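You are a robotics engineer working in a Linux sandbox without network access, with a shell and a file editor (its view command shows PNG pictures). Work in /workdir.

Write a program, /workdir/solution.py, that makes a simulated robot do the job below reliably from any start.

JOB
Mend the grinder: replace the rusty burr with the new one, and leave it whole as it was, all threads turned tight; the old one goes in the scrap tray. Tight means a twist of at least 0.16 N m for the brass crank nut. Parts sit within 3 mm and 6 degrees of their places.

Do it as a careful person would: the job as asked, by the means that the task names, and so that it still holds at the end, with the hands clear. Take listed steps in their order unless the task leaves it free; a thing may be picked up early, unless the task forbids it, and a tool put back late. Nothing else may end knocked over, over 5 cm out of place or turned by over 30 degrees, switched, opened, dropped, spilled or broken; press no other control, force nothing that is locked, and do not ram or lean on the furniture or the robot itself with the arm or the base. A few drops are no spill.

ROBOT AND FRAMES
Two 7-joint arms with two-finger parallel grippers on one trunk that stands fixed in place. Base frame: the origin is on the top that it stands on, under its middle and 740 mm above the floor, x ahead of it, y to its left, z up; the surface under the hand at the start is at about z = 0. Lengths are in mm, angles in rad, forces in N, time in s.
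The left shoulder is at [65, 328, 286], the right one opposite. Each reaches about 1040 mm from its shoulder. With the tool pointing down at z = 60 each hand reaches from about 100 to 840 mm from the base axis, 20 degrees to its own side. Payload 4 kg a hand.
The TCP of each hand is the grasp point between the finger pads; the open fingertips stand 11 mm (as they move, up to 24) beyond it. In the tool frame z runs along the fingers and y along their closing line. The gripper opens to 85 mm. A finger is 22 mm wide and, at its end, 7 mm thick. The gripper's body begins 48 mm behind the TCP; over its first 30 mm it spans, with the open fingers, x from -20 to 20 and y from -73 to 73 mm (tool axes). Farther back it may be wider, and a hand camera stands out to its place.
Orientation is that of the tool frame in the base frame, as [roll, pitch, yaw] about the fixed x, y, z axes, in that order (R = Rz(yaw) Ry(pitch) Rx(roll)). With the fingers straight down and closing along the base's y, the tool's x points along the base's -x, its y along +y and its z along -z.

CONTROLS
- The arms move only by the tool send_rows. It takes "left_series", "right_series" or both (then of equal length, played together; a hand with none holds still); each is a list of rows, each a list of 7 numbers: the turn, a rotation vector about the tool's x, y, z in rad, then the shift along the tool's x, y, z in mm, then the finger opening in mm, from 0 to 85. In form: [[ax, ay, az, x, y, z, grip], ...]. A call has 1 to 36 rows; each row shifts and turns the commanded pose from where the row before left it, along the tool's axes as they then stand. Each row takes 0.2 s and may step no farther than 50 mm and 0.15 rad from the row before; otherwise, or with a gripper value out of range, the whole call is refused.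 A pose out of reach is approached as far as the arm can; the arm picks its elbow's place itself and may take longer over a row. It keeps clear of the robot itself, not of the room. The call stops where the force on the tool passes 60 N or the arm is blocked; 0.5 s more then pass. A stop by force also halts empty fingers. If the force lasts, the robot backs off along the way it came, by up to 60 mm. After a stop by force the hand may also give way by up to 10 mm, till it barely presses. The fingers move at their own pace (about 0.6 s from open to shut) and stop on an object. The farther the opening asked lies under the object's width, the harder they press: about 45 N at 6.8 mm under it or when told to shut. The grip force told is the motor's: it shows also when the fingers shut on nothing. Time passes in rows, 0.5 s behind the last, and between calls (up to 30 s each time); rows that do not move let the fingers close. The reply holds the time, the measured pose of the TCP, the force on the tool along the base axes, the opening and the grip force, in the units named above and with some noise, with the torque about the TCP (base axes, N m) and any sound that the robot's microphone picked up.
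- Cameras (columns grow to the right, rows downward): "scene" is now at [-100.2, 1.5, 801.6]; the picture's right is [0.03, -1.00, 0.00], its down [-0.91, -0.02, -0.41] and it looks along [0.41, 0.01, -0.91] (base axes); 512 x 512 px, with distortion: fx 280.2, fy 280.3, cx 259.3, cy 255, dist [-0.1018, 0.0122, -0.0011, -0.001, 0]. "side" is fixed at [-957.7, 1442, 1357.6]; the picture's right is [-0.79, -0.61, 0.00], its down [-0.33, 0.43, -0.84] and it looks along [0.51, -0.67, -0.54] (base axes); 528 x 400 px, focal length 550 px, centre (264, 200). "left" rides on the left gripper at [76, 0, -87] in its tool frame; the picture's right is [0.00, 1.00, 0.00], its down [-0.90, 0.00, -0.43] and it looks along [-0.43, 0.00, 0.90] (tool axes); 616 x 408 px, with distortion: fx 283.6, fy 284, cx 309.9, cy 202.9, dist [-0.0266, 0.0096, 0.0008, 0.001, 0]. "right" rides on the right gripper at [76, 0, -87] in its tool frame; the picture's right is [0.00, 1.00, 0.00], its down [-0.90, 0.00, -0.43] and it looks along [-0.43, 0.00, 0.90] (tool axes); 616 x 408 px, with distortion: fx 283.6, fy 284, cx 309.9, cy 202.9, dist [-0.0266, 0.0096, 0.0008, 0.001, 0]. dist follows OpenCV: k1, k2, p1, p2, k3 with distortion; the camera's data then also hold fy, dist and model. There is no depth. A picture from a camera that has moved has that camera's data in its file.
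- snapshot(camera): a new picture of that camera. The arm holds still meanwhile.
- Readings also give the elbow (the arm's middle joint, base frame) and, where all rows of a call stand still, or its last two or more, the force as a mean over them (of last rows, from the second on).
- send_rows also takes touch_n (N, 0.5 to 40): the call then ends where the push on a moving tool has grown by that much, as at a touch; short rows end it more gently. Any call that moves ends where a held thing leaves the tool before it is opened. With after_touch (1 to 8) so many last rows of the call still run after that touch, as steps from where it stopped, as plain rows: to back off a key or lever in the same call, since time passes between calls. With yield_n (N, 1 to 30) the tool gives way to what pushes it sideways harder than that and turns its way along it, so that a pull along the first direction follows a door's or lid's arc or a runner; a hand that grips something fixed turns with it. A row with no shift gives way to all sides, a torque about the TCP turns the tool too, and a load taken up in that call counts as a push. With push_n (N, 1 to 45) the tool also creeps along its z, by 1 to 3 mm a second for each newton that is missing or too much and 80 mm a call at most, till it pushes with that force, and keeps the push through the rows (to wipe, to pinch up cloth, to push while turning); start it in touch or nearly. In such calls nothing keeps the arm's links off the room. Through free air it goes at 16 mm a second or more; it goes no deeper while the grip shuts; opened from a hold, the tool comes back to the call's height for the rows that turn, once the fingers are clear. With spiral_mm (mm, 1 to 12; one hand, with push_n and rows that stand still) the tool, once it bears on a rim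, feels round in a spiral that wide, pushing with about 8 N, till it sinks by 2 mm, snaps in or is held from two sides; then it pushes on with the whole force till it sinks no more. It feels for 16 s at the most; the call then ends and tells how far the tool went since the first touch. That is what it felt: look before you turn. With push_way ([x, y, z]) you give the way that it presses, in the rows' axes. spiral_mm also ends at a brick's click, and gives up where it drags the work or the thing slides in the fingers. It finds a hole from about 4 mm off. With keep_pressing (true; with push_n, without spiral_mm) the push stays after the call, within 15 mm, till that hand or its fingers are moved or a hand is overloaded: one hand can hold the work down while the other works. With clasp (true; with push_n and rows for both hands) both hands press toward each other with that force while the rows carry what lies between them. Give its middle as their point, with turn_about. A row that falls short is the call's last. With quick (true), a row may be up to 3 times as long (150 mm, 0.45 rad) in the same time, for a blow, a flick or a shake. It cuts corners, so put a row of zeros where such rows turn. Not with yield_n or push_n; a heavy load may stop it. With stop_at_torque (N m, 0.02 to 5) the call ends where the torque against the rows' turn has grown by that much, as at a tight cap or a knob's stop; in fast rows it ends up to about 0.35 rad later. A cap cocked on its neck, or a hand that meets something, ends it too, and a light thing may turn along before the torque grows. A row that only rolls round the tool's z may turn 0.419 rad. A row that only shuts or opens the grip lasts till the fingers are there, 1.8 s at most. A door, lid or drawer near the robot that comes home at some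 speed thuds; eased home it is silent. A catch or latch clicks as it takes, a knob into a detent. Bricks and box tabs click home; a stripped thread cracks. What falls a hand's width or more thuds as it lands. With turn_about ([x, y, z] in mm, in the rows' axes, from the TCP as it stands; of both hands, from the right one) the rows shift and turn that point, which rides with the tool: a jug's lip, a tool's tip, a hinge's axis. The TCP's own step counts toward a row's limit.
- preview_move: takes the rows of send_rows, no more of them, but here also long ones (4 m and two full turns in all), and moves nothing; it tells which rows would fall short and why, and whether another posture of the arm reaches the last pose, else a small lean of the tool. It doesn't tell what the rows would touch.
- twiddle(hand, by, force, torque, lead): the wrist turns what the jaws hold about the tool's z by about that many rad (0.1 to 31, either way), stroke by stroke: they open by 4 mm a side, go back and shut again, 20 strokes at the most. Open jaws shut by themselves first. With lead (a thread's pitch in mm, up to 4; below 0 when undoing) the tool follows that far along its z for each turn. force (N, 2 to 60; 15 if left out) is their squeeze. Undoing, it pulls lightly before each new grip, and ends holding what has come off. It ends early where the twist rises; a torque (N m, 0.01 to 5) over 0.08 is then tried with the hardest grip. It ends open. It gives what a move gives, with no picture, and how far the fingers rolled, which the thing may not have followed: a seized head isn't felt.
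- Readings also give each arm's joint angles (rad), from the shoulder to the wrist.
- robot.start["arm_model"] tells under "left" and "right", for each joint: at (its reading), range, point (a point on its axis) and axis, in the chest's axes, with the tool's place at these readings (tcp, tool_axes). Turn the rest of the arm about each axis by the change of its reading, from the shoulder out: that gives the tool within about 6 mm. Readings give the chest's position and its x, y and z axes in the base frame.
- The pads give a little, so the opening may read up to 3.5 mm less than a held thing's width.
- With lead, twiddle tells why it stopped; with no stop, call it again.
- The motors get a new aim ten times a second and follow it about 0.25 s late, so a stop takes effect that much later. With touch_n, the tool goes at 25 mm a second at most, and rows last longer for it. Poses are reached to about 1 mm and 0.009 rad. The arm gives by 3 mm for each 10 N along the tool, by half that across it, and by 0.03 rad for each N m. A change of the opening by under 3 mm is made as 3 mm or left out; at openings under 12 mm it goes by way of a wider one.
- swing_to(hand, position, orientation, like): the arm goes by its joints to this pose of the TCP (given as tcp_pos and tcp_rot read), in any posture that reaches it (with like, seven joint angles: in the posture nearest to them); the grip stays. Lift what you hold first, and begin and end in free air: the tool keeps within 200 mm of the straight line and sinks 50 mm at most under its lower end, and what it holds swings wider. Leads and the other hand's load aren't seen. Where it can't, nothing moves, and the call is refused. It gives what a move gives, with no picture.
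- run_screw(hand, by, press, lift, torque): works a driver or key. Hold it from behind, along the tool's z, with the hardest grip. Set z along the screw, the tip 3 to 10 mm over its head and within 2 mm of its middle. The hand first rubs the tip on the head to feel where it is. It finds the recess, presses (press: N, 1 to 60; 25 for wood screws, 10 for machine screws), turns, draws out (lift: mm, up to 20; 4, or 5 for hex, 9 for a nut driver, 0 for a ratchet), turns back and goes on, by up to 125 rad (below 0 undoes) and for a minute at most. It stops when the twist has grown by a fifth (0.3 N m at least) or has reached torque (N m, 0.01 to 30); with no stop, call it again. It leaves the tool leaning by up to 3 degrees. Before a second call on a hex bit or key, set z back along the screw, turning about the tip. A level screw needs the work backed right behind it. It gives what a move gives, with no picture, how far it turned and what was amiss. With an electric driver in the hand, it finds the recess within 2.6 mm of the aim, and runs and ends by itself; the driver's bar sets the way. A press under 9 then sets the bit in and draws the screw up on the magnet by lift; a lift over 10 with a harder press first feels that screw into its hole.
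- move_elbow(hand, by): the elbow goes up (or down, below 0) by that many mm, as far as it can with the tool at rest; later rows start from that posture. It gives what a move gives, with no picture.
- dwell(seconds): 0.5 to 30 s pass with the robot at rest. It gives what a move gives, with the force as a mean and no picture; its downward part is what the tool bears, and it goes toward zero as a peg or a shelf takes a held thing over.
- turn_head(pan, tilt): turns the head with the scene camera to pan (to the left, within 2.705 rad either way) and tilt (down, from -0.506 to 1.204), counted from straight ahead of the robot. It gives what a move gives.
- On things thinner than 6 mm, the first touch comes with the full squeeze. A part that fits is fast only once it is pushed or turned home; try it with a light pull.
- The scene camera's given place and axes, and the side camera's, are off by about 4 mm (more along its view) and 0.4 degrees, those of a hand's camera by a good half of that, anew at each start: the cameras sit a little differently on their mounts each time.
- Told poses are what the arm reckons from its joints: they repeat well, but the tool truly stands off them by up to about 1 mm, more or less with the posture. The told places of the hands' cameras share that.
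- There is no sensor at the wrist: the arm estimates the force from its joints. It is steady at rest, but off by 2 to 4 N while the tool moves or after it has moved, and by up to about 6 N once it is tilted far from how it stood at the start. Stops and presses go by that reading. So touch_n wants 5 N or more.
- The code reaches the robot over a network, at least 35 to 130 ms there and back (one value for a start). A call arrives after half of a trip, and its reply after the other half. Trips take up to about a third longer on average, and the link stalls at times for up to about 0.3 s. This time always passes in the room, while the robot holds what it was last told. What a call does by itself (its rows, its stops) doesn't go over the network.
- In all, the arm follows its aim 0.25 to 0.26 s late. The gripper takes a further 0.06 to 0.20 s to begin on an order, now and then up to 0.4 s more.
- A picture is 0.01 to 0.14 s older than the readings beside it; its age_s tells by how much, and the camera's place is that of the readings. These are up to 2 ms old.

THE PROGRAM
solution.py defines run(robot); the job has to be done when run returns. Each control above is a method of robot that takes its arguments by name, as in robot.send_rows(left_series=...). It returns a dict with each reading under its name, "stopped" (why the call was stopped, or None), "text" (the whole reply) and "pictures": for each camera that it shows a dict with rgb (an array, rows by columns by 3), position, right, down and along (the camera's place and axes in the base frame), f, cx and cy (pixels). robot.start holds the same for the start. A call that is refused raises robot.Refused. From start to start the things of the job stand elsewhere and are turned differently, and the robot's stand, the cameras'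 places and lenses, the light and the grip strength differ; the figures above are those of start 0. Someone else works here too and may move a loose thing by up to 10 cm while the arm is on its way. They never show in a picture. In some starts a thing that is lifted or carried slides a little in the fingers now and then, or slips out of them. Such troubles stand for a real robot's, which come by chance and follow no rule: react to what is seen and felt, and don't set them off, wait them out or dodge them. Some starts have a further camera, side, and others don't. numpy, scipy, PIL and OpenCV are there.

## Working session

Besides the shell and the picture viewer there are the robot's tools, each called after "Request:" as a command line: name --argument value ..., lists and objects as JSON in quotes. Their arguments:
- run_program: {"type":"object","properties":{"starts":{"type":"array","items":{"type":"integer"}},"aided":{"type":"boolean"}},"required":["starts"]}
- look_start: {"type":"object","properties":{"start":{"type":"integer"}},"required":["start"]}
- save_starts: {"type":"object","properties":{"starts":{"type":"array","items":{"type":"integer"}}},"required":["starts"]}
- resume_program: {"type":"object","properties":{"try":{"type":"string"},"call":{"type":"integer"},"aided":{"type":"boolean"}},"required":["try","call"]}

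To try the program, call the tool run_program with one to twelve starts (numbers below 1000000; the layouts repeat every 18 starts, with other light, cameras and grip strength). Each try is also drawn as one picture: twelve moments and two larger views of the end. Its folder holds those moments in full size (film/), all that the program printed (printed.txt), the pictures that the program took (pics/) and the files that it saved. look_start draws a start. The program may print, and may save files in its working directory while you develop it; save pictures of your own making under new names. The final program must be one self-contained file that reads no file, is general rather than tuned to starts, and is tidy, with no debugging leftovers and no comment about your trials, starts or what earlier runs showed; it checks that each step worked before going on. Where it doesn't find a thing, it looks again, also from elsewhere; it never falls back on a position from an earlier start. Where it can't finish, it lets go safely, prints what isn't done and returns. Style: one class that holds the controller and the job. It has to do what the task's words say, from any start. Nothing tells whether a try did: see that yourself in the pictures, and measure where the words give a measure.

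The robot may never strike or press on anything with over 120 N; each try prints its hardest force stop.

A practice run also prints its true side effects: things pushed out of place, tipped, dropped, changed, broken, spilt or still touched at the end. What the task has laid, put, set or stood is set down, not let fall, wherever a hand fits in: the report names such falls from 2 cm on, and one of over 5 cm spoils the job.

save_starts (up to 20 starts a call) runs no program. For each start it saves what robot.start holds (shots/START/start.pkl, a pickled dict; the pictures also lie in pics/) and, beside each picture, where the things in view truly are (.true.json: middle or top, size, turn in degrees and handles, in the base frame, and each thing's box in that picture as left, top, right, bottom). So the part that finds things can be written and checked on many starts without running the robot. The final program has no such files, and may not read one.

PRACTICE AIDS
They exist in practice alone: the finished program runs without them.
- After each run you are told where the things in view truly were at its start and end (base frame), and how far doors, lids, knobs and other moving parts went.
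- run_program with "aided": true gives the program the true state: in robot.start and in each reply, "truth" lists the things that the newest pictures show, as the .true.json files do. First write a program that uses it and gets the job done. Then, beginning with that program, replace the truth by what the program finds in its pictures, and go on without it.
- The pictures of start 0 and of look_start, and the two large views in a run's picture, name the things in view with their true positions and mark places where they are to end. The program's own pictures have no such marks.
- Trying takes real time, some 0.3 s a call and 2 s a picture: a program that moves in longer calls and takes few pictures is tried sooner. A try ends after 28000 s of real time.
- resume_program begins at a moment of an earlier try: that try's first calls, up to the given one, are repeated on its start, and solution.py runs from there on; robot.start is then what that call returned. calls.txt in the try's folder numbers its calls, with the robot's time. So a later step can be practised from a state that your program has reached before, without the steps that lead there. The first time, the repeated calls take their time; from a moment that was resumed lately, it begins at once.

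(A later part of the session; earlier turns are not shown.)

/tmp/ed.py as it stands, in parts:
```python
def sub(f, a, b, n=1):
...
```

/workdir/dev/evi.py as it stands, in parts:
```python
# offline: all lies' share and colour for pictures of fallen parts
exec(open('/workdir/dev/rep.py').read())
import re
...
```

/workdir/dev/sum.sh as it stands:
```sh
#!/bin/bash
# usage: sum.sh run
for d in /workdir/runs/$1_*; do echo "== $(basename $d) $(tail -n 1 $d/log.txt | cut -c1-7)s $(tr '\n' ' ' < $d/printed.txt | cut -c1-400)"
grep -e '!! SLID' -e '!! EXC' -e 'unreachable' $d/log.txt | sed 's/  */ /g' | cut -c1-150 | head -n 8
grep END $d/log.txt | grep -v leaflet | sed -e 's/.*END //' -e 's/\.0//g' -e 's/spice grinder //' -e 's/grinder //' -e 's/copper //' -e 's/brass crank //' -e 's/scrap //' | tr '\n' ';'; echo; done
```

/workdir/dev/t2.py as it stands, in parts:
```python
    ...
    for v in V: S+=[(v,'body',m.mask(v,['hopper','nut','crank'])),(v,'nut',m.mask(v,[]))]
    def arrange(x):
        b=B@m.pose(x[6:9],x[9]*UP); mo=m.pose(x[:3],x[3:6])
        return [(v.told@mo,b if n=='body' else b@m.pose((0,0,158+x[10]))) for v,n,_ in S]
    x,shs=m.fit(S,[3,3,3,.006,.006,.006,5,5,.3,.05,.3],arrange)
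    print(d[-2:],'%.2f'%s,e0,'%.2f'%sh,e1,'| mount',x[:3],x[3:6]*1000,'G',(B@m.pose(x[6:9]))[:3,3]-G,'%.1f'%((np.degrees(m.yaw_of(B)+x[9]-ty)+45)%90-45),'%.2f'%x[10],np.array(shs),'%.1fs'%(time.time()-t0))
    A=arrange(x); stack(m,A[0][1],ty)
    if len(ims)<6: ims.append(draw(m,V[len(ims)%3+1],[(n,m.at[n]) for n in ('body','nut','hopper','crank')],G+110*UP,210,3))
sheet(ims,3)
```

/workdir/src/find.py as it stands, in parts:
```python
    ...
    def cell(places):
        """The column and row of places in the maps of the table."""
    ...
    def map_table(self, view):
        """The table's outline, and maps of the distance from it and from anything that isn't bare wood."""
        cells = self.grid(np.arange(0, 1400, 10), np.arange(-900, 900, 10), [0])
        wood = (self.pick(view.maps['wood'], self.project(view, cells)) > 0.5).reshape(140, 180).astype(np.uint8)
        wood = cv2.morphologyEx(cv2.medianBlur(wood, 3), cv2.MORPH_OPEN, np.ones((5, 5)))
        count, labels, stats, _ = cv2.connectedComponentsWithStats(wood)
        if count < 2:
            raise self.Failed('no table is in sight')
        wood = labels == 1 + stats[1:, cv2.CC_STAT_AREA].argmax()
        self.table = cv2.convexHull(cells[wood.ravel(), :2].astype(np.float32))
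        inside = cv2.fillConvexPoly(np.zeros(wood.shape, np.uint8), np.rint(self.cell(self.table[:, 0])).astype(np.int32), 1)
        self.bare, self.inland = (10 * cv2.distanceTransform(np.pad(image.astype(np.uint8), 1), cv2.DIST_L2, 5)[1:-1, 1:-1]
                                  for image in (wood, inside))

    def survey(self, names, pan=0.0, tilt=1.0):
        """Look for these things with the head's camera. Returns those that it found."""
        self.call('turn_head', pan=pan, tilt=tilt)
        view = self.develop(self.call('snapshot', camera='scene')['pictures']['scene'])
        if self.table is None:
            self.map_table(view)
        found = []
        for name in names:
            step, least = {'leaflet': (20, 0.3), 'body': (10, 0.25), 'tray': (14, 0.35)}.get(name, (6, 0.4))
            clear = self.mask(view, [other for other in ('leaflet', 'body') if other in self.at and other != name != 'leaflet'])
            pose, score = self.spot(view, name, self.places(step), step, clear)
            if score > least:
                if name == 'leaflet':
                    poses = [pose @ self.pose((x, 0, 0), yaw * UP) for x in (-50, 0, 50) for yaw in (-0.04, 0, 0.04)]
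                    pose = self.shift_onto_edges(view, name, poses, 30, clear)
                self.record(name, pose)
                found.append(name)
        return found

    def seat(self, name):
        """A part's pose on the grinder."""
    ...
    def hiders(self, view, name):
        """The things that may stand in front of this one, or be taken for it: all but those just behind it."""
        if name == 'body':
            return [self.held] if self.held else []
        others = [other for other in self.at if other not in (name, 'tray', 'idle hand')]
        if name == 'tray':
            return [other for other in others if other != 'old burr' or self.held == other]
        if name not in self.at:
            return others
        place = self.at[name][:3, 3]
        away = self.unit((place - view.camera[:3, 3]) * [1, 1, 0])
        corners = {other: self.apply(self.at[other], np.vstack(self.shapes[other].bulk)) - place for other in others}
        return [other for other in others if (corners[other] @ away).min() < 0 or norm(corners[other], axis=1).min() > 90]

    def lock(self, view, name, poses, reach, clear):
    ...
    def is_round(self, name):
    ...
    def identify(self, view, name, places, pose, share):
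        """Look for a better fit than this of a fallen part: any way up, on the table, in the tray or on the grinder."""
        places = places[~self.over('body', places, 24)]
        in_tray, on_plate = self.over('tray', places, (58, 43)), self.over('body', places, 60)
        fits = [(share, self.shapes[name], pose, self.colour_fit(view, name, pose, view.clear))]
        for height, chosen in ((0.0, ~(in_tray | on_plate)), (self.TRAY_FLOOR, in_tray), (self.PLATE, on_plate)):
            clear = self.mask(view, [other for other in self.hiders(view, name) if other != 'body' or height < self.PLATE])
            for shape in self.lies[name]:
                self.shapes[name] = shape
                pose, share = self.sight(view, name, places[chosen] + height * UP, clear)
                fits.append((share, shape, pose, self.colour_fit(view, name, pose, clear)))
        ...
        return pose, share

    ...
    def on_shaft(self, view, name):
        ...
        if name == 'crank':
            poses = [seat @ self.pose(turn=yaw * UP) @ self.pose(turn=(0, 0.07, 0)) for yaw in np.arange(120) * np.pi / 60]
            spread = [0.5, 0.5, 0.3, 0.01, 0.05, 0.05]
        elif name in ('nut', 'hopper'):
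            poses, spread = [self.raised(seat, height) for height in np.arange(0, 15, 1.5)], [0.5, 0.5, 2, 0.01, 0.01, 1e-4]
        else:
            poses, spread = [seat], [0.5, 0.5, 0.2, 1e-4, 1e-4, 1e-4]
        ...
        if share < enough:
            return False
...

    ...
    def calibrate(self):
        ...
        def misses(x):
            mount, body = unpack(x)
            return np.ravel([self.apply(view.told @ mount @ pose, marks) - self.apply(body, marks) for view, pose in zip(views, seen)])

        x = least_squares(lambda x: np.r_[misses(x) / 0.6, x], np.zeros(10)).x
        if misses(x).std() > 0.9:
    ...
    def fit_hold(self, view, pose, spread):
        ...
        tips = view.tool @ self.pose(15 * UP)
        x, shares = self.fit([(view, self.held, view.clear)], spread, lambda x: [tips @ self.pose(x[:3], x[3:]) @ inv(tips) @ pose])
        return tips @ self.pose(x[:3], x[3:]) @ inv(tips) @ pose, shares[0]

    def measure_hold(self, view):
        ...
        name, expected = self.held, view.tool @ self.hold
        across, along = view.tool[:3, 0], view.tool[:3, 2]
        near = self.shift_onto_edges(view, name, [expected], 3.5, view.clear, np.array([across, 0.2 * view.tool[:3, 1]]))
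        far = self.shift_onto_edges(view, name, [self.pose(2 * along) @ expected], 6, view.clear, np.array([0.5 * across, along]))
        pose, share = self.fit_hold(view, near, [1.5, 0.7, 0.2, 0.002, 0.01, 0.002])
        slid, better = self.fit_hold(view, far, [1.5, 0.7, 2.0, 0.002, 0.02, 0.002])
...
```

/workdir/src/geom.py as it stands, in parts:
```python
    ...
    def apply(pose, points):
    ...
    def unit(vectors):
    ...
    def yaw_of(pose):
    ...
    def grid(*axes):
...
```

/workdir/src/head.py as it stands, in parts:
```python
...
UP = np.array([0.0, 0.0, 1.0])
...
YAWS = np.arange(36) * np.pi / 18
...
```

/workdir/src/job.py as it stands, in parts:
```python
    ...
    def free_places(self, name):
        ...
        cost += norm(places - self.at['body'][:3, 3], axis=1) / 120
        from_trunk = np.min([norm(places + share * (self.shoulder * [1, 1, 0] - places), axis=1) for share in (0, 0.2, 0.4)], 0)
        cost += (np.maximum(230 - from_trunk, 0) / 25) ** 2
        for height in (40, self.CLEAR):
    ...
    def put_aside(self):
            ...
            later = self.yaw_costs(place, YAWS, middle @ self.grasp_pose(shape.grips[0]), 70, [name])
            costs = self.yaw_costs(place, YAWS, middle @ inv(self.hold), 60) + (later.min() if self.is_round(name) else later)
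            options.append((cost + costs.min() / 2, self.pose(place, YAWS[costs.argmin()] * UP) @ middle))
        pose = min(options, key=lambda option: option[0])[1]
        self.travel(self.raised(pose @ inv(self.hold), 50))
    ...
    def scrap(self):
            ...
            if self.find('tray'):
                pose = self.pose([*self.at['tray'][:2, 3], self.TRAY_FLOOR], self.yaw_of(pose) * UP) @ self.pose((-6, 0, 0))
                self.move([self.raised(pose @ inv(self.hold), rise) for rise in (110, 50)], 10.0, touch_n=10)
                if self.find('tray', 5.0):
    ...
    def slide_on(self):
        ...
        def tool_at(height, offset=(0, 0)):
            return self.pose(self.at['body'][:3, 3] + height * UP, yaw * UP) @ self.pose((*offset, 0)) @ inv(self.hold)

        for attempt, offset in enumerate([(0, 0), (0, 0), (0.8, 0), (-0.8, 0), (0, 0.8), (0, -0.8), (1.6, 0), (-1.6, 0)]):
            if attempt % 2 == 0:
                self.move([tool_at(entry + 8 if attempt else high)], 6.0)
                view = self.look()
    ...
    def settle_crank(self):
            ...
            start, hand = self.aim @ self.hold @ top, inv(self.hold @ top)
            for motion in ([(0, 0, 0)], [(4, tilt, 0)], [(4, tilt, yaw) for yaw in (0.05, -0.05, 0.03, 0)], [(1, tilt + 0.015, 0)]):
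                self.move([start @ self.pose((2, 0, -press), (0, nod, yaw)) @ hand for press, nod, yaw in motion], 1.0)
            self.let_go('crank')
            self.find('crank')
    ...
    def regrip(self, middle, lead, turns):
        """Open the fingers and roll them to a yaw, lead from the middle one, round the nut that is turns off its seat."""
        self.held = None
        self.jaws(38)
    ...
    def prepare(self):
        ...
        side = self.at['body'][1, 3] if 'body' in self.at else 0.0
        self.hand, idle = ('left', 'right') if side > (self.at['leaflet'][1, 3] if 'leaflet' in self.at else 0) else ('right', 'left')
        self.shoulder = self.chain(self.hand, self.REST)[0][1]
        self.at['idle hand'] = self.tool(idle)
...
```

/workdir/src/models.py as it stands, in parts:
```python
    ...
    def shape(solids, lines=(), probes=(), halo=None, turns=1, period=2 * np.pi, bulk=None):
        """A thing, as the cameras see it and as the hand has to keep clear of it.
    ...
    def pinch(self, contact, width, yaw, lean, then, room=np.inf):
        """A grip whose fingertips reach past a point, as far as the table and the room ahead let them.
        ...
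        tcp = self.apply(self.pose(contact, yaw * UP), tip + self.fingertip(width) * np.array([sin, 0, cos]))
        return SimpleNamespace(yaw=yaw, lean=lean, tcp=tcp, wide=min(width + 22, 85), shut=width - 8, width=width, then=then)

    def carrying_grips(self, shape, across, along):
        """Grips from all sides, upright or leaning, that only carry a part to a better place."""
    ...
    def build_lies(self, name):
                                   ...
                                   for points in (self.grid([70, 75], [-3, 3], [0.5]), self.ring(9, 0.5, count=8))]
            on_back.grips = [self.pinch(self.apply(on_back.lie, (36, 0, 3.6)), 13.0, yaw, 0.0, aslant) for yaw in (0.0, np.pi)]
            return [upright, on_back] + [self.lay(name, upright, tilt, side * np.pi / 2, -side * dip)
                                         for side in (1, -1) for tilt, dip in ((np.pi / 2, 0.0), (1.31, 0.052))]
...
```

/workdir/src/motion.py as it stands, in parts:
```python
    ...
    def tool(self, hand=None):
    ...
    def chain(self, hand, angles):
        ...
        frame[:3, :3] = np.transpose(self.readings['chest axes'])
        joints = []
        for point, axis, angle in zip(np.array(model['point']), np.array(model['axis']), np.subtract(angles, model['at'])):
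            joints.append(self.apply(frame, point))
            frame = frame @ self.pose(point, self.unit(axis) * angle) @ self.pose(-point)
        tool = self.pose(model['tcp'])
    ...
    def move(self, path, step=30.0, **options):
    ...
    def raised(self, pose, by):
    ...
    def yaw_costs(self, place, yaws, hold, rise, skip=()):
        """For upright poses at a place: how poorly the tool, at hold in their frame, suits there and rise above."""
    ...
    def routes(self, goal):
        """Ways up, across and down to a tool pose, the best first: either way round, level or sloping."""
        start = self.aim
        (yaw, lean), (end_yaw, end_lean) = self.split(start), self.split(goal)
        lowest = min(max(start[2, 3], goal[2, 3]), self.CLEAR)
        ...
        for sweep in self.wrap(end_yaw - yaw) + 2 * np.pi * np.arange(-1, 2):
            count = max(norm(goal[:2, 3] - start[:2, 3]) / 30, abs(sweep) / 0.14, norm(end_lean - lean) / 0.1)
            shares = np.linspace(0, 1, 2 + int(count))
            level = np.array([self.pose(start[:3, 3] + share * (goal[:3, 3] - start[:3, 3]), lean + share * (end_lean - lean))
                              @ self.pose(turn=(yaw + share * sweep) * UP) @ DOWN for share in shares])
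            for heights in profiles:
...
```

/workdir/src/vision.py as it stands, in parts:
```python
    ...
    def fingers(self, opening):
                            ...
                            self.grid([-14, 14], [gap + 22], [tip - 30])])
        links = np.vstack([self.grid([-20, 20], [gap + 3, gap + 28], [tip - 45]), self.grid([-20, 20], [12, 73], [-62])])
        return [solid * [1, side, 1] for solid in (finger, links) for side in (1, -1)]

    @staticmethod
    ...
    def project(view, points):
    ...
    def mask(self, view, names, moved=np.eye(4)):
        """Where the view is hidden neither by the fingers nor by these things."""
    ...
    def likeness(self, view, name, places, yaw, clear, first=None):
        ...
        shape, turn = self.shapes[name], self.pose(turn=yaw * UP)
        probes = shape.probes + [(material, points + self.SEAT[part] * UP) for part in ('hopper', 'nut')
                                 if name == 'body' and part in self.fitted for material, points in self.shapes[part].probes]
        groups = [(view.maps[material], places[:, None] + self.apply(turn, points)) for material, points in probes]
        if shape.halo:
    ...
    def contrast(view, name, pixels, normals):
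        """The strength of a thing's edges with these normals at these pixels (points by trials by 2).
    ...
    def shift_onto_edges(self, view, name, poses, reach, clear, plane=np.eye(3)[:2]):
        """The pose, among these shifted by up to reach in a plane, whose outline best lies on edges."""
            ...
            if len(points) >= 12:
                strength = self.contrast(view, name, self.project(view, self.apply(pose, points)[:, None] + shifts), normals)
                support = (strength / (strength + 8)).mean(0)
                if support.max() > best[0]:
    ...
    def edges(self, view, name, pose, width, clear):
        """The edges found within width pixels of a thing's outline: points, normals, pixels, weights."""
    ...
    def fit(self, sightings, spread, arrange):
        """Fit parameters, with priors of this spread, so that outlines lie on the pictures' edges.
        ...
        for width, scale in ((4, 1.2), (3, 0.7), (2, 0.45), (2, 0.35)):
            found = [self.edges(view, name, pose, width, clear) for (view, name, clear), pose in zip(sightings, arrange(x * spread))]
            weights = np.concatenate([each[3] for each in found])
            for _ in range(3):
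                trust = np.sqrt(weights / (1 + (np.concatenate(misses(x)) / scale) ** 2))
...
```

```bash
cd /workdir && cat dev/ed.py && cat > /tmp/e9.py <<'E'
import sys; sys.path.insert(0,'/workdir/dev')
from ed import sub
sub('find', """        inside = cv2.fillConvexPoly(np.zeros(wood.shape, np.uint8), np.rint(self.cell(self.table[:, 0])).astype(np.int32), 1)
        self.bare, self.inland = (10 * cv2.distanceTransform(np.pad(image.astype(np.uint8), 1), cv2.DIST_L2, 5)[1:-1, 1:-1]
                                  for image in (wood, inside))
""", """        corners = np.rint(self.cell(self.table[:, 0])).astype(np.int32)
        inside = cv2.fillConvexPoly(np.zeros(wood.shape, np.uint8), corners, 1)
        framed = (np.pad(image.astype(np.uint8), 1) for image in (wood, inside))
        self.bare, self.inland = (10 * cv2.distanceTransform(image, cv2.DIST_L2, 5)[1:-1, 1:-1] for image in framed)
""")
sub('find', """            clear = self.mask(view, [other for other in ('leaflet', 'body') if other in self.at and other != name != 'leaflet'])
""", """            larger = {'leaflet': [], 'body': ['leaflet']}.get(name, ['leaflet', 'body'])
            clear = self.mask(view, [other for other in larger if other in self.at])
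""")
sub('find', """        return [other for other in others if (corners[other] @ away).min() < 0 or norm(corners[other], axis=1).min() > 90]
""", """        return [other for other, points in corners.items()
                if (points @ away).min() < 0 or norm(points, axis=1).min() > 90]
""")
sub('find', """            clear = self.mask(view, [other for other in self.hiders(view, name) if other != 'body' or height < self.PLATE])
""", """            hiders = [other for other in self.hiders(view, name) if other != 'body' or height < self.PLATE]
            clear = self.mask(view, hiders)
""")
sub('find', """            poses = [seat @ self.pose(turn=yaw * UP) @ self.pose(turn=(0, 0.07, 0)) for yaw in np.arange(120) * np.pi / 60]
""", """            sag = self.pose(turn=(0, 0.07, 0))
            poses = [seat @ self.pose(turn=yaw * UP) @ sag for yaw in np.arange(120) * np.pi / 60]
""")
sub('find', """            poses, spread = [self.raised(seat, height) for height in np.arange(0, 15, 1.5)], [0.5, 0.5, 2, 0.01, 0.01, 1e-4]
""", """            poses = [self.raised(seat, height) for height in np.arange(0, 15, 1.5)]
            spread = [0.5, 0.5, 2, 0.01, 0.01, 1e-4]
""")
sub('find', """            return np.ravel([self.apply(view.told @ mount @ pose, marks) - self.apply(body, marks) for view, pose in zip(views, seen)])
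""", """            return np.ravel([self.apply(view.told @ mount @ pose, marks) - self.apply(body, marks)
                             for view, pose in zip(views, seen)])
""")
sub('find', """        x, shares = self.fit([(view, self.held, view.clear)], spread, lambda x: [tips @ self.pose(x[:3], x[3:]) @ inv(tips) @ pose])
        return tips @ self.pose(x[:3], x[3:]) @ inv(tips) @ pose, shares[0]
""", """
        def arrange(x):
            return [tips @ self.pose(x[:3], x[3:]) @ inv(tips) @ pose]

        x, shares = self.fit([(view, self.held, view.clear)], spread, arrange)
        return arrange(x)[0], shares[0]
""")
sub('find', """        across, along = view.tool[:3, 0], view.tool[:3, 2]
        near = self.shift_onto_edges(view, name, [expected], 3.5, view.clear, np.array([across, 0.2 * view.tool[:3, 1]]))
        far = self.shift_onto_edges(view, name, [self.pose(2 * along) @ expected], 6, view.clear, np.array([0.5 * across, along]))
""", """        across, closing, along = view.tool[:3, :3].T
        deeper = self.pose(2 * along) @ expected
        near = self.shift_onto_edges(view, name, [expected], 3.5, view.clear, np.array([across, 0.2 * closing]))
        far = self.shift_onto_edges(view, name, [deeper], 6, view.clear, np.array([0.5 * across, along]))
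""")
sub('job', """        from_trunk = np.min([norm(places + share * (self.shoulder * [1, 1, 0] - places), axis=1) for share in (0, 0.2, 0.4)], 0)
""", """        to_shoulder = self.shoulder * [1, 1, 0] - places
        from_trunk = np.min([norm(places + share * to_shoulder, axis=1) for share in (0, 0.2, 0.4)], 0)
""")
sub('job', """            costs = self.yaw_costs(place, YAWS, middle @ inv(self.hold), 60) + (later.min() if self.is_round(name) else later)
""", """            costs = self.yaw_costs(place, YAWS, middle @ inv(self.hold), 60)
            costs += later.min() if self.is_round(name) else later
""")
sub('job', """                pose = self.pose([*self.at['tray'][:2, 3], self.TRAY_FLOOR], self.yaw_of(pose) * UP) @ self.pose((-6, 0, 0))
""", """                pose[:2, 3] = self.at['tray'][:2, 3] - 6 * pose[:2, 0]
                pose[2, 3] = self.TRAY_FLOOR
""")
sub('job', """            return self.pose(self.at['body'][:3, 3] + height * UP, yaw * UP) @ self.pose((*offset, 0)) @ inv(self.hold)

        for attempt, offset in enumerate([(0, 0), (0, 0), (0.8, 0), (-0.8, 0), (0, 0.8), (0, -0.8), (1.6, 0), (-1.6, 0)]):
""", """            return self.pose(self.at['body'][:3, 3] + height * UP, yaw * UP) @ self.pose((*offset, 0)) @ inv(self.hold)

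        offsets = [(0, 0), (0, 0), (0.8, 0), (-0.8, 0), (0, 0.8), (0, -0.8), (1.6, 0), (-1.6, 0)]
        for attempt, offset in enumerate(offsets):
""")
sub('job', """            for motion in ([(0, 0, 0)], [(4, tilt, 0)], [(4, tilt, yaw) for yaw in (0.05, -0.05, 0.03, 0)], [(1, tilt + 0.015, 0)]):
                self.move([start @ self.pose((2, 0, -press), (0, nod, yaw)) @ hand for press, nod, yaw in motion], 1.0)
""", """            wiggle = [(4, tilt, yaw) for yaw in (0.05, -0.05, 0.03, 0)]
            for motion in ([(0, 0, 0)], [(4, tilt, 0)], wiggle, [(1, tilt + 0.015, 0)]):
                self.move([start @ self.pose((2, 0, -press), (0, nod, yaw)) @ hand for press, nod, yaw in motion], 1.0)
""")
sub('job', """        \"\"\"Open the fingers and roll them to a yaw, lead from the middle one, round the nut that is turns off its seat.\"\"\"
""", """        \"\"\"Open the fingers and roll them to the yaw middle + lead, round the nut that is turns off its seat.\"\"\"
""")
sub('job', """        self.hand, idle = ('left', 'right') if side > (self.at['leaflet'][1, 3] if 'leaflet' in self.at else 0) else ('right', 'left')
""", """        side -= self.at['leaflet'][1, 3] if 'leaflet' in self.at else 0.0
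        self.hand, idle = ('left', 'right') if side > 0 else ('right', 'left')
""")
sub('models', """        return SimpleNamespace(yaw=yaw, lean=lean, tcp=tcp, wide=min(width + 22, 85), shut=width - 8, width=width, then=then)
""", """        return SimpleNamespace(yaw=yaw, lean=lean, tcp=tcp, wide=min(width + 22, 85), shut=width - 8, width=width,
                               then=then)
""")
sub('models', """            on_back.grips = [self.pinch(self.apply(on_back.lie, (36, 0, 3.6)), 13.0, yaw, 0.0, aslant) for yaw in (0.0, np.pi)]
""", """            arm = self.apply(on_back.lie, (36, 0, 3.6))
            on_back.grips = [self.pinch(arm, 13.0, yaw, 0.0, aslant) for yaw in (0.0, np.pi)]
""")
sub('motion', """        joints = []
        for point, axis, angle in zip(np.array(model['point']), np.array(model['axis']), np.subtract(angles, model['at'])):
""", """        joints, changes = [], np.subtract(angles, model['at'])
        for point, axis, change in zip(np.array(model['point']), np.array(model['axis']), changes):
""")
sub('motion', "self.unit(axis) * angle) @ self.pose(-point)", "self.unit(axis) * change) @ self.pose(-point)")
sub('motion', """            level = np.array([self.pose(start[:3, 3] + share * (goal[:3, 3] - start[:3, 3]), lean + share * (end_lean - lean))
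""", """            level = np.array([self.pose(start[:3, 3] + share * shift, lean + share * (end_lean - lean))
""")
sub('motion', """            count = max(norm(goal[:2, 3] - start[:2, 3]) / 30,""", """            count = max(norm(shift[:2]) / 30,""")
sub('motion', """        start = self.aim
        (yaw, lean)""", """        start, shift = self.aim, goal[:3, 3] - self.aim[:3, 3]
        (yaw, lean)""")
sub('vision', """        links = np.vstack([self.grid([-20, 20], [gap + 3, gap + 28], [tip - 45]), self.grid([-20, 20], [12, 73], [-62])])
""", """        links = np.vstack([self.grid([-20, 20], [gap + 3, gap + 28], [tip - 45]),
                           self.grid([-20, 20], [12, 73], [-62])])
""")
sub('vision', """        probes = shape.probes + [(material, points + self.SEAT[part] * UP) for part in ('hopper', 'nut')
                                 if name == 'body' and part in self.fitted for material, points in self.shapes[part].probes]
""", """        borne = [part for part in ('hopper', 'nut') if name == 'body' and part in self.fitted]
        probes = shape.probes + [(material, points + self.SEAT[part] * UP)
                                 for part in borne for material, points in self.shapes[part].probes]
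""")
sub('vision', """                strength = self.contrast(view, name, self.project(view, self.apply(pose, points)[:, None] + shifts), normals)
""", """                pixels = self.project(view, self.apply(pose, points)[:, None] + shifts)
                strength = self.contrast(view, name, pixels, normals)
""")
sub('vision', """            found = [self.edges(view, name, pose, width, clear) for (view, name, clear), pose in zip(sightings, arrange(x * spread))]
""", """            found = [self.edges(view, name, pose, width, clear)
                     for (view, name, clear), pose in zip(sightings, arrange(x * spread))]
""")
E
python3 /tmp/e9.py && ./build.sh dev && awk 'length>120 {print FILENAME": "FNR": "length": "$0}' src/*.py; grep -n "shift" src/motion.py
```

```text
def sub(f, a, b, n=1):
    p='/workdir/src/'+f+'.py'; s=open(p).read(); assert s.count(a)>=1,(f,a); assert n!=1 or s.count(a)==1,(f,a,s.count(a)); open(p,'w').write(s.replace(a,b))
44:        """The turn and the shift, in start's own axes, that lead to goal."""
52:            start, (turn, shift) = poses[-1], self.between(poses[-1], goal)
53:            rolling = norm([*shift, *turn[:2]]) < 1e-7
54:            count = int(np.ceil(max(norm(shift) / step, norm(turn) / max(turn_step, 0.41 * rolling), 1)))
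56:                poses.append(start @ self.pose(shift * share, turn * share))
76:            turn, shift = self.between(goal, self.tool())
77:            short = norm(shift) > (6 if share else 9) or norm(turn) > 0.05
78:            self.aim = self.tool() if reply['stopped'] or short else goal @ self.pose(shift * share, turn * share)
182:        start, shift = self.aim, goal[:3, 3] - self.aim[:3, 3]
192:            count = max(norm(shift[:2]) / 30, abs(sweep) / 0.14, norm(end_lean - lean) / 0.1)
194:            level = np.array([self.pose(start[:3, 3] + share * shift, lean + share * (end_lean - lean))
```

Request:
run_program --starts '[84,85,86,87,88,89,90,91,92,93,94,95]' --aided true

```text
start 84: the program ran to its end; ended at 635 s after 382 calls; force stops 0; side effects: none; picture: runs/049_start84/film.png
truly, at the start (base frame, mm): spice grinder body middle [562.0, -33.0, 86.0], turned 58.0 degrees; new burr middle [413.0, 86.0, 11.0], turned 80.0 degrees; copper hopper middle [562.0, -33.0, 105.0], turned 58.0 degrees; grinder crank middle [582.0, 0.0, 162.0], turned 58.0 degrees; brass crank nut middle [562.0, -33.0, 166.0], turned 58.0 degrees; scrap tray top [803.0, -92.0, 4.0], turned 35.0 degrees
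truly, at the end (base frame, mm): spice grinder body middle [562.0, -33.0, 86.0], turned 58.0 degrees; new burr middle [562.0, -33.0, 86.0], turned 100.0 degrees; copper hopper middle [562.0, -33.0, 105.0], turned 58.0 degrees; grinder crank middle [582.0, 0.0, 162.0], turned 57.0 degrees; brass crank nut middle [562.0, -33.0, 166.0], turned 137.0 degrees; rusty burr middle [808.0, -92.0, 15.0], turned -52.0 degrees; scrap tray top [803.0, -92.0, 4.0], turned 35.0 degrees
The grinder is mended.

start 85: the program ran to its end; ended at 642 s after 385 calls; force stops 0; side effects: none; picture: runs/049_start85/film.png
truly, at the start (base frame, mm): spice grinder body middle [591.0, -2.0, 86.0], turned -37.0 degrees; new burr middle [366.0, -81.0, 11.0], turned 32.0 degrees; copper hopper middle [591.0, -2.0, 105.0], turned -37.0 degrees; grinder crank middle [621.0, -25.0, 162.0], turned -37.0 degrees; brass crank nut middle [591.0, -2.0, 166.0], turned -37.0 degrees; scrap tray top [802.0, -142.0, 4.0], turned 94.0 degrees
truly, at the end (base frame, mm): spice grinder body middle [591.0, -2.0, 86.0], turned -37.0 degrees; new burr middle [591.0, -3.0, 86.0], turned -108.0 degrees; copper hopper middle [591.0, -2.0, 105.0], turned -38.0 degrees; grinder crank middle [621.0, -26.0, 162.0], turned -37.0 degrees; brass crank nut middle [591.0, -2.0, 166.0], turned 36.0 degrees; rusty burr middle [808.0, -144.0, 15.0], turned -147.0 degrees; scrap tray top [802.0, -142.0, 4.0], turned 94.0 degrees
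The grinder is mended.

start 86: the program ran to its end; ended at 753 s after 438 calls; force stops 0; side effects: none; picture: runs/049_start86/film.png
truly, at the start (base frame, mm): spice grinder body middle [245.0, 66.0, 86.0], turned -65.0 degrees; new burr middle [162.0, 206.0, 11.0], turned 7.0 degrees; copper hopper middle [245.0, 66.0, 105.0], turned -65.0 degrees; grinder crank middle [261.0, 31.0, 162.0], turned -65.0 degrees; brass crank nut middle [245.0, 66.0, 166.0], turned -65.0 degrees; rusty burr middle [245.0, 66.0, 86.0], turned -65.0 degrees; scrap tray top [313.0, -183.0, 4.0], turned -93.0 degrees; spice grinder leaflet middle [565.0, -216.0, 133.0], turned -89.0 degrees; scrap tray middle [313.0, -183.0, 11.0], turned -93.0 degrees
truly, at the end (base frame, mm): spice grinder body middle [246.0, 66.0, 86.0], turned -65.0 degrees; new burr middle [245.0, 66.0, 86.0], turned -162.0 degrees; copper hopper middle [245.0, 66.0, 105.0], turned -65.0 degrees; grinder crank middle [262.0, 31.0, 162.0], turned -65.0 degrees; brass crank nut middle [246.0, 66.0, 166.0], turned 14.0 degrees; rusty burr middle [320.0, -185.0, 15.0], turned 67.0 degrees; scrap tray top [313.0, -183.0, 4.0], turned -93.0 degrees
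Setback: the crank has slipped out of the fingers.
The grinder is mended.

start 87: the program ran to its end; ended at 642 s after 380 calls; force stops 0; side effects: none; picture: runs/049_start87/film.png
truly, at the start (base frame, mm): spice grinder body middle [617.0, 143.0, 86.0], turned 172.0 degrees; new burr middle [730.0, -99.0, 11.0], turned -74.0 degrees; copper hopper middle [617.0, 143.0, 105.0], turned 172.0 degrees; grinder crank middle [579.0, 148.0, 162.0], turned 172.0 degrees; brass crank nut middle [617.0, 143.0, 166.0], turned 172.0 degrees; scrap tray top [433.0, 102.0, 4.0], turned 145.0 degrees; spice grinder leaflet middle [428.0, -198.0, 133.0], turned -163.0 degrees; scrap tray middle [433.0, 102.0, 11.0], turned 145.0 degrees
truly, at the end (base frame, mm): spice grinder body middle [617.0, 143.0, 86.0], turned 172.0 degrees; new burr middle [617.0, 142.0, 86.0], turned 26.0 degrees; copper hopper middle [617.0, 143.0, 105.0], turned 173.0 degrees; grinder crank middle [579.0, 148.0, 162.0], turned 172.0 degrees; brass crank nut middle [617.0, 143.0, 166.0], turned -86.0 degrees; rusty burr middle [432.0, 99.0, 15.0], turned 20.0 degrees; scrap tray top [433.0, 102.0, 4.0], turned 145.0 degrees; spice grinder leaflet middle [428.0, -198.0, 133.0], turned -163.0 degrees
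The grinder is mended.

start 88: the program ran to its end; ended at 633 s after 384 calls; force stops 0; side effects: none; picture: runs/049_start88/film.png
truly, at the start (base frame, mm): spice grinder body middle [460.0, -60.0, 86.0], turned 33.0 degrees; new burr middle [277.0, -129.0, 11.0], turned -171.0 degrees; copper hopper middle [460.0, -60.0, 105.0], turned 33.0 degrees; grinder crank middle [493.0, -39.0, 162.0], turned 33.0 degrees; brass crank nut middle [460.0, -60.0, 166.0], turned 33.0 degrees; rusty burr middle [460.0, -60.0, 86.0], turned 33.0 degrees; scrap tray top [808.0, -178.0, 4.0], turned 3.0 degrees; spice grinder leaflet middle [792.0, 157.0, 133.0], turned -6.0 degrees
truly, at the end (base frame, mm): spice grinder body middle [460.0, -60.0, 86.0], turned 33.0 degrees; new burr middle [461.0, -60.0, 86.0], turned -17.0 degrees; copper hopper middle [461.0, -61.0, 105.0], turned 33.0 degrees; grinder crank middle [492.0, -40.0, 162.0], turned 33.0 degrees; brass crank nut middle [460.0, -60.0, 166.0], turned 104.0 degrees; rusty burr middle [809.0, -171.0, 15.0], turned 122.0 degrees; scrap tray top [808.0, -178.0, 4.0], turned 3.0 degrees
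The grinder is mended.

start 89: the program ran to its end; ended at 662 s after 388 calls; force stops 0; side effects: none; picture: runs/049_start89/film.png
truly, at the start (base frame, mm): spice grinder body middle [544.0, -137.0, 86.0], turned 56.0 degrees; new burr middle [395.0, 109.0, 11.0], turned -134.0 degrees; copper hopper middle [544.0, -137.0, 105.0], turned 56.0 degrees; grinder crank middle [565.0, -105.0, 162.0], turned 56.0 degrees; brass crank nut middle [544.0, -137.0, 166.0], turned 56.0 degrees; rusty burr middle [544.0, -137.0, 86.0], turned 56.0 degrees; scrap tray top [757.0, 5.0, 4.0], turned -30.0 degrees
truly, at the end (base frame, mm): spice grinder body middle [544.0, -137.0, 86.0], turned 56.0 degrees; new burr middle [544.0, -138.0, 86.0], turned -43.0 degrees; copper hopper middle [545.0, -137.0, 105.0], turned 56.0 degrees; grinder crank middle [565.0, -105.0, 162.0], turned 56.0 degrees; brass crank nut middle [544.0, -137.0, 166.0], turned 157.0 degrees; rusty burr middle [760.0, 10.0, 15.0], turned 56.0 degrees; scrap tray top [757.0, 5.0, 4.0], turned -30.0 degrees
The grinder is mended.

start 90: the program ran to its end; ended at 715 s after 415 calls; force stops 0; side effects: none; picture: runs/049_start90/film.png
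truly, at the start (base frame, mm): spice grinder body middle [184.0, 84.0, 86.0], turned -66.0 degrees; new burr middle [249.0, 228.0, 11.0], turned -115.0 degrees; copper hopper middle [184.0, 84.0, 105.0], turned -66.0 degrees; grinder crank middle [199.0, 49.0, 162.0], turned -66.0 degrees; brass crank nut middle [184.0, 84.0, 166.0], turned -66.0 degrees; rusty burr middle [184.0, 84.0, 86.0], turned -66.0 degrees; scrap tray top [251.0, -134.0, 4.0], turned -89.0 degrees; spice grinder leaflet middle [588.0, -114.0, 133.0], turned -78.0 degrees; scrap tray middle [251.0, -134.0, 11.0], turned -89.0 degrees
truly, at the end (base frame, mm): spice grinder body middle [184.0, 84.0, 86.0], turned -66.0 degrees; new burr middle [184.0, 84.0, 86.0], turned -125.0 degrees; copper hopper middle [184.0, 84.0, 105.0], turned -75.0 degrees; grinder crank middle [200.0, 50.0, 162.0], turned -66.0 degrees; brass crank nut middle [184.0, 84.0, 166.0], turned 149.0 degrees; rusty burr middle [261.0, -132.0, 15.0], turned 83.0 degrees; scrap tray top [251.0, -134.0, 4.0], turned -89.0 degrees
Setback: the nut has slipped out of the fingers.
The grinder is mended.

start 91: the program ran to its end; ended at 664 s after 397 calls; force stops 0; side effects: none; picture: runs/049_start91/film.png
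truly, at the start (base frame, mm): spice grinder body middle [476.0, -102.0, 86.0], turned 13.0 degrees; new burr middle [267.0, 9.0, 11.0], turned -152.0 degrees; copper hopper middle [476.0, -102.0, 105.0], turned 13.0 degrees; grinder crank middle [513.0, -94.0, 162.0], turned 13.0 degrees; brass crank nut middle [476.0, -102.0, 166.0], turned 13.0 degrees; rusty burr middle [476.0, -102.0, 86.0], turned 13.0 degrees; scrap tray top [734.0, -197.0, 4.0], turned -17.0 degrees; spice grinder leaflet middle [780.0, 176.0, 133.0], turned -1.0 degrees
truly, at the end (base frame, mm): spice grinder body middle [476.0, -102.0, 86.0], turned 13.0 degrees; new burr middle [477.0, -102.0, 86.0], turned -42.0 degrees; copper hopper middle [476.0, -103.0, 105.0], turned 15.0 degrees; grinder crank middle [513.0, -94.0, 162.0], turned 13.0 degrees; brass crank nut middle [476.0, -102.0, 166.0], turned 107.0 degrees; rusty burr middle [736.0, -190.0, 15.0], turned -8.0 degrees; scrap tray top [734.0, -197.0, 4.0], turned -17.0 degrees
The grinder is mended.

start 92: the program ran to its end; ended at 726 s after 429 calls; force stops 0; side effects: none; picture: runs/049_start92/film.png
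truly, at the start (base frame, mm): spice grinder body middle [561.0, -195.0, 86.0], turned 0.0 degrees; new burr middle [605.0, 6.0, 11.0], turned 63.0 degrees; copper hopper middle [561.0, -195.0, 105.0], turned 0.0 degrees; grinder crank middle [600.0, -195.0, 162.0], turned 0.0 degrees; brass crank nut middle [561.0, -195.0, 166.0], turned 0.0 degrees; rusty burr middle [561.0, -195.0, 86.0], turned 0.0 degrees; scrap tray top [750.0, -151.0, 4.0], turned -27.0 degrees
truly, at the end (base frame, mm): spice grinder body middle [561.0, -195.0, 86.0], turned 0.0 degrees; new burr middle [561.0, -195.0, 86.0], turned 52.0 degrees; copper hopper middle [562.0, -196.0, 105.0], turned 9.0 degrees; grinder crank middle [600.0, -195.0, 162.0], turned 0.0 degrees; brass crank nut middle [561.0, -195.0, 166.0], turned 94.0 degrees; rusty burr middle [752.0, -146.0, 15.0], turned 103.0 degrees; scrap tray top [750.0, -151.0, 4.0], turned -27.0 degrees
Setback: the crank has slipped out of the fingers.
The grinder is mended.

start 93: the program ran to its end; ended at 670 s after 397 calls; force stops 0; side effects: none; picture: runs/049_start93/film.png
truly, at the start (base frame, mm): spice grinder body middle [422.0, -109.0, 86.0], turned -13.0 degrees; new burr middle [212.0, -30.0, 11.0], turned 146.0 degrees; copper hopper middle [422.0, -109.0, 105.0], turned -13.0 degrees; grinder crank middle [459.0, -117.0, 162.0], turned -13.0 degrees; brass crank nut middle [422.0, -109.0, 166.0], turned -13.0 degrees; rusty burr middle [422.0, -109.0, 86.0], turned -13.0 degrees; scrap tray top [604.0, -63.0, 4.0], turned 24.0 degrees
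truly, at the end (base frame, mm): spice grinder body middle [422.0, -109.0, 86.0], turned -13.0 degrees; new burr middle [422.0, -108.0, 86.0], turned -83.0 degrees; copper hopper middle [422.0, -109.0, 105.0], turned -34.0 degrees; grinder crank middle [459.0, -117.0, 162.0], turned -13.0 degrees; brass crank nut middle [422.0, -109.0, 166.0], turned 67.0 degrees; rusty burr middle [601.0, -56.0, 15.0], turned 7.0 degrees; scrap tray top [604.0, -63.0, 4.0], turned 24.0 degrees
The grinder is mended.

start 94: the program ran to its end; ended at 767 s after 453 calls; force stops 0; side effects: none; picture: runs/049_start94/film.png
truly, at the start (base frame, mm): spice grinder body middle [537.0, -209.0, 86.0], turned -3.0 degrees; new burr middle [491.0, -90.0, 11.0], turned -62.0 degrees; copper hopper middle [537.0, -209.0, 105.0], turned -3.0 degrees; grinder crank middle [575.0, -211.0, 162.0], turned -3.0 degrees; brass crank nut middle [537.0, -209.0, 166.0], turned -3.0 degrees; rusty burr middle [537.0, -209.0, 86.0], turned -3.0 degrees; scrap tray top [825.0, -56.0, 4.0], turned 8.0 degrees; spice grinder leaflet middle [730.0, 181.0, 133.0], turned 6.0 degrees
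truly, at the end (base frame, mm): spice grinder body middle [537.0, -209.0, 86.0], turned -3.0 degrees; new burr middle [536.0, -209.0, 86.0], turned -12.0 degrees; copper hopper middle [537.0, -209.0, 105.0], turned -5.0 degrees; grinder crank middle [575.0, -211.0, 162.0], turned -3.0 degrees; brass crank nut middle [537.0, -209.0, 166.0], turned -129.0 degrees; rusty burr middle [828.0, -48.0, 15.0], turned 103.0 degrees; scrap tray top [825.0, -56.0, 4.0], turned 8.0 degrees
Setback: the crank has slipped out of the fingers.
Setback: the nut has slipped out of the fingers.
Setback: the nut has slipped out of the fingers.
The grinder is mended.

start 95: the program ran to its end; ended at 646 s after 394 calls; force stops 0; side effects: none; picture: runs/049_start95/film.png
truly, at the start (base frame, mm): spice grinder body middle [628.0, -125.0, 86.0], turned 13.0 degrees; new burr middle [695.0, 25.0, 11.0], turned 155.0 degrees; copper hopper middle [628.0, -125.0, 105.0], turned 13.0 degrees; grinder crank middle [665.0, -116.0, 162.0], turned 13.0 degrees; brass crank nut middle [628.0, -125.0, 166.0], turned 13.0 degrees; scrap tray top [807.0, -101.0, 4.0], turned 11.0 degrees
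truly, at the end (base frame, mm): spice grinder body middle [628.0, -125.0, 86.0], turned 13.0 degrees; new burr middle [628.0, -125.0, 86.0], turned 165.0 degrees; copper hopper middle [627.0, -125.0, 105.0], turned 13.0 degrees; grinder crank middle [665.0, -116.0, 162.0], turned 13.0 degrees; brass crank nut middle [628.0, -125.0, 166.0], turned 96.0 degrees; rusty burr middle [809.0, -95.0, 15.0], turned 12.0 degrees; scrap tray top [807.0, -101.0, 4.0], turned 11.0 degrees
The grinder is mended.
```

```bash
cd /workdir && dev/sum.sh 049 | cut -c1-330; echo; grep -h -i -o -E '(heard|sound|crack|thud|click)[^;]*' runs/049_*/log.txt | sort | uniq -c; for d in runs/049_*; do echo $d $(grep -A25 '> twist' $d/log.txt | grep -E '= -?[0-9]' | awk '{printf "%.2f ", $3}') "|" $(grep -c '> settle_crank' $d/log.txt) $(grep -c '> close_on crank' $d/log.txt) $(grep -c RAISED $d/log.txt); done
```

```text
== 049_start84  635.2 s The grinder is mended. 
body [562, -33, 86] 58 0;new burr [562, -33, 86] 100 0;hopper [562, -33, 105] 58 0;crank [582, 0, 162] 57 4;nut [562, -33, 166] 137 0;tray [803, -92, 11] 35 0;rusty burr [808, -92, 15] -52 0;
== 049_start85  641.5 s The grinder is mended. 
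body [591, -2, 86] -37 0;new burr [591, -3, 86] -108 0;hopper [591, -2, 105] -38 0;crank [621, -26, 162] -37 4;nut [591, -2, 166] 36 0;tray [802, -142, 11] 94 0;rusty burr [808, -144, 15] -147 0;
== 049_start86  752.7 s Setback: the crank has slipped out of the fingers. The grinder is mended. 
 455.1 !! SLID crank [-12. -0.1 4.8] -> [ 25.9 28. 163.9] true [560.0, 200.0, 13.0] -152.0 87
body [246, 66, 86] -65 0;new burr [245, 66, 86] -162 0;hopper [245, 66, 105] -65 0;crank [262, 31, 162] -65 4;nut [246, 66, 166] 14 0;rusty burr [320, -185, 15] 67 0;tray [313, -183, 11] -93 0;
== 049_start87  641.9 s The grinder is mended. 
body [617, 143, 86] 172 0;new burr [617, 142, 86] 26 0;hopper [617, 143, 105] 173 0;crank [579, 148, 162] 172 4;nut [617, 143, 166] -86 0;tray [433, 102, 11] 145 0;rusty burr [432, 99, 15] 20 0;
== 049_start88  633.0 s The grinder is mended. 
body [460, -60, 86] 33 0;new burr [461, -60, 86] -17 0;hopper [461, -61, 105] 33 0;crank [492, -40, 162] 33 4;nut [460, -60, 166] 104 0;rusty burr [809, -171, 15] 122 0;tray [808, -178, 11] 3 0;
== 049_start89  662.3 s The grinder is mended. 
body [544, -137, 86] 56 0;new burr [544, -138, 86] -43 0;hopper [545, -137, 105] 56 0;crank [565, -105, 162] 56 4;nut [544, -137, 166] 157 0;rusty burr [760, 10, 15] 56 0;tray [757, 5, 11] -30 0;
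== 049_start90  715.3 s Setback: the nut has slipped out of the fingers. The grinder is mended. 
 224.0 !! SLID crank [-12.4 -0.2 4. ] -> [-13. 0.3 6.7] true [522.0, 381.0, 235.0] -170.0 6
 426.7 !! SLID hopper [-0.8 0.7 33.1] -> [ 0.2 0.3 36.2] true [183.0, 86.0, 234.0] -75.0 0
 521.1 !! SLID nut [-1.7 0.1 17.4] -> [ 18.2 -30.8 231.9] true [401.0, 184.0, 8.0] 48.0 0
body [184, 84, 86] -66 0;new burr [184, 84, 86] -125 0;hopper [184, 84, 105] -75 0;crank [200, 50, 162] -66 4;nut [184, 84, 166] 149 0;rusty burr [261, -132, 15] 83 0;tray [251, -134, 11] -89 0;
== 049_start91  664.0 s The grinder is mended. 
body [476, -102, 86] 13 0;new burr [477, -102, 86] -42 0;hopper [476, -103, 105] 15 0;crank [513, -94, 162] 13 4;nut [476, -102, 166] 107 0;rusty burr [736, -190, 15] -8 0;tray [734, -197, 11] -17 0;
== 049_start92  726.1 s Setback: the crank has slipped out of the fingers. The grinder is mended. 
body [561, -195, 86] 0 0;new burr [561, -195, 86] 52 0;hopper [562, -196, 105] 9 0;crank [600, -195, 162] 0 4;nut [561, -195, 166] 94 0;rusty burr [752, -146, 15] 103 0;tray [750, -151, 11] -27 0;
== 049_start93  669.9 s The grinder is mended. 
 222.7 !! SLID crank [-11.6 1.2 4.6] -> [-11.6 -1.5 4.5] true [688.0, -299.0, 236.0] 180.0 1
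 461.1 !! SLID crank [-11.4 -1. 6. ] -> [-11.7 1.2 5.4] true [459.0, -116.0, 235.0] -14.0 0
body [422, -109, 86] -13 0;new burr [422, -108, 86] -83 0;hopper [422, -109, 105] -34 0;crank [459, -117, 162] -13 4;nut [422, -109, 166] 67 0;rusty burr [601, -56, 15] 7 0;tray [604, -63, 11] 24 0;
== 049_start94  767.1 s Setback: the crank has slipped out of the fingers. Setback: the nut has slipped out of the fingers. Setback: the nut has slipped out of the fingers. The grinder is mended. 
 217.0 !! SLID crank [-14. 0.2 4.8] -> [-15.5 0.3 7. ] true [238.0, 51.0, 233.0] -110.0 6
 230.0 !! SLID crank [-15.1 -0.3 6.7] -> [-13.7 0.4 4.4] true [241.0, 54.0, 21.0] -110.0 1
 572.8 !! SLID nut [ 3.2 0.1 22.3] -> [ 51.4 -16. 97.7] true [444.0, 29.0, 8.0] -120.0 0
body [537, -209, 86] -3 0;new burr [536, -209, 86] -12 0;hopper [537, -209, 105] -5 0;crank [575, -211, 162] -3 4;nut [537, -209, 166] -129 0;rusty burr [828, -48, 15] 103 0;tray [825, -56, 11] 8 0;
== 049_start95  646.2 s The grinder is mended. 
body [628, -125, 86] 13 0;new burr [628, -125, 86] 165 0;hopper [627, -125, 105] 13 0;crank [665, -116, 162] 13 4;nut [628, -125, 166] 96 0;tray [807, -101, 11] 11 0;rusty burr [809, -95, 15] 12 0;

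      1 heard: thud
runs/049_start84 0.52 | 1 2 0
runs/049_start85 0.54 | 1 2 0
runs/049_start86 0.44 | 1 4 1
runs/049_start87 0.59 | 1 2 0
runs/049_start88 0.60 | 1 2 0
runs/049_start89 0.57 | 1 2 0
runs/049_start90 0.53 | 1 2 1
runs/049_start91 0.46 | 1 2 0
runs/049_start92 0.55 | 1 4 1
runs/049_start93 0.44 | 1 2 0
runs/049_start94 0.59 | 1 3 3
runs/049_start95 0.52 | 1 2 0
```

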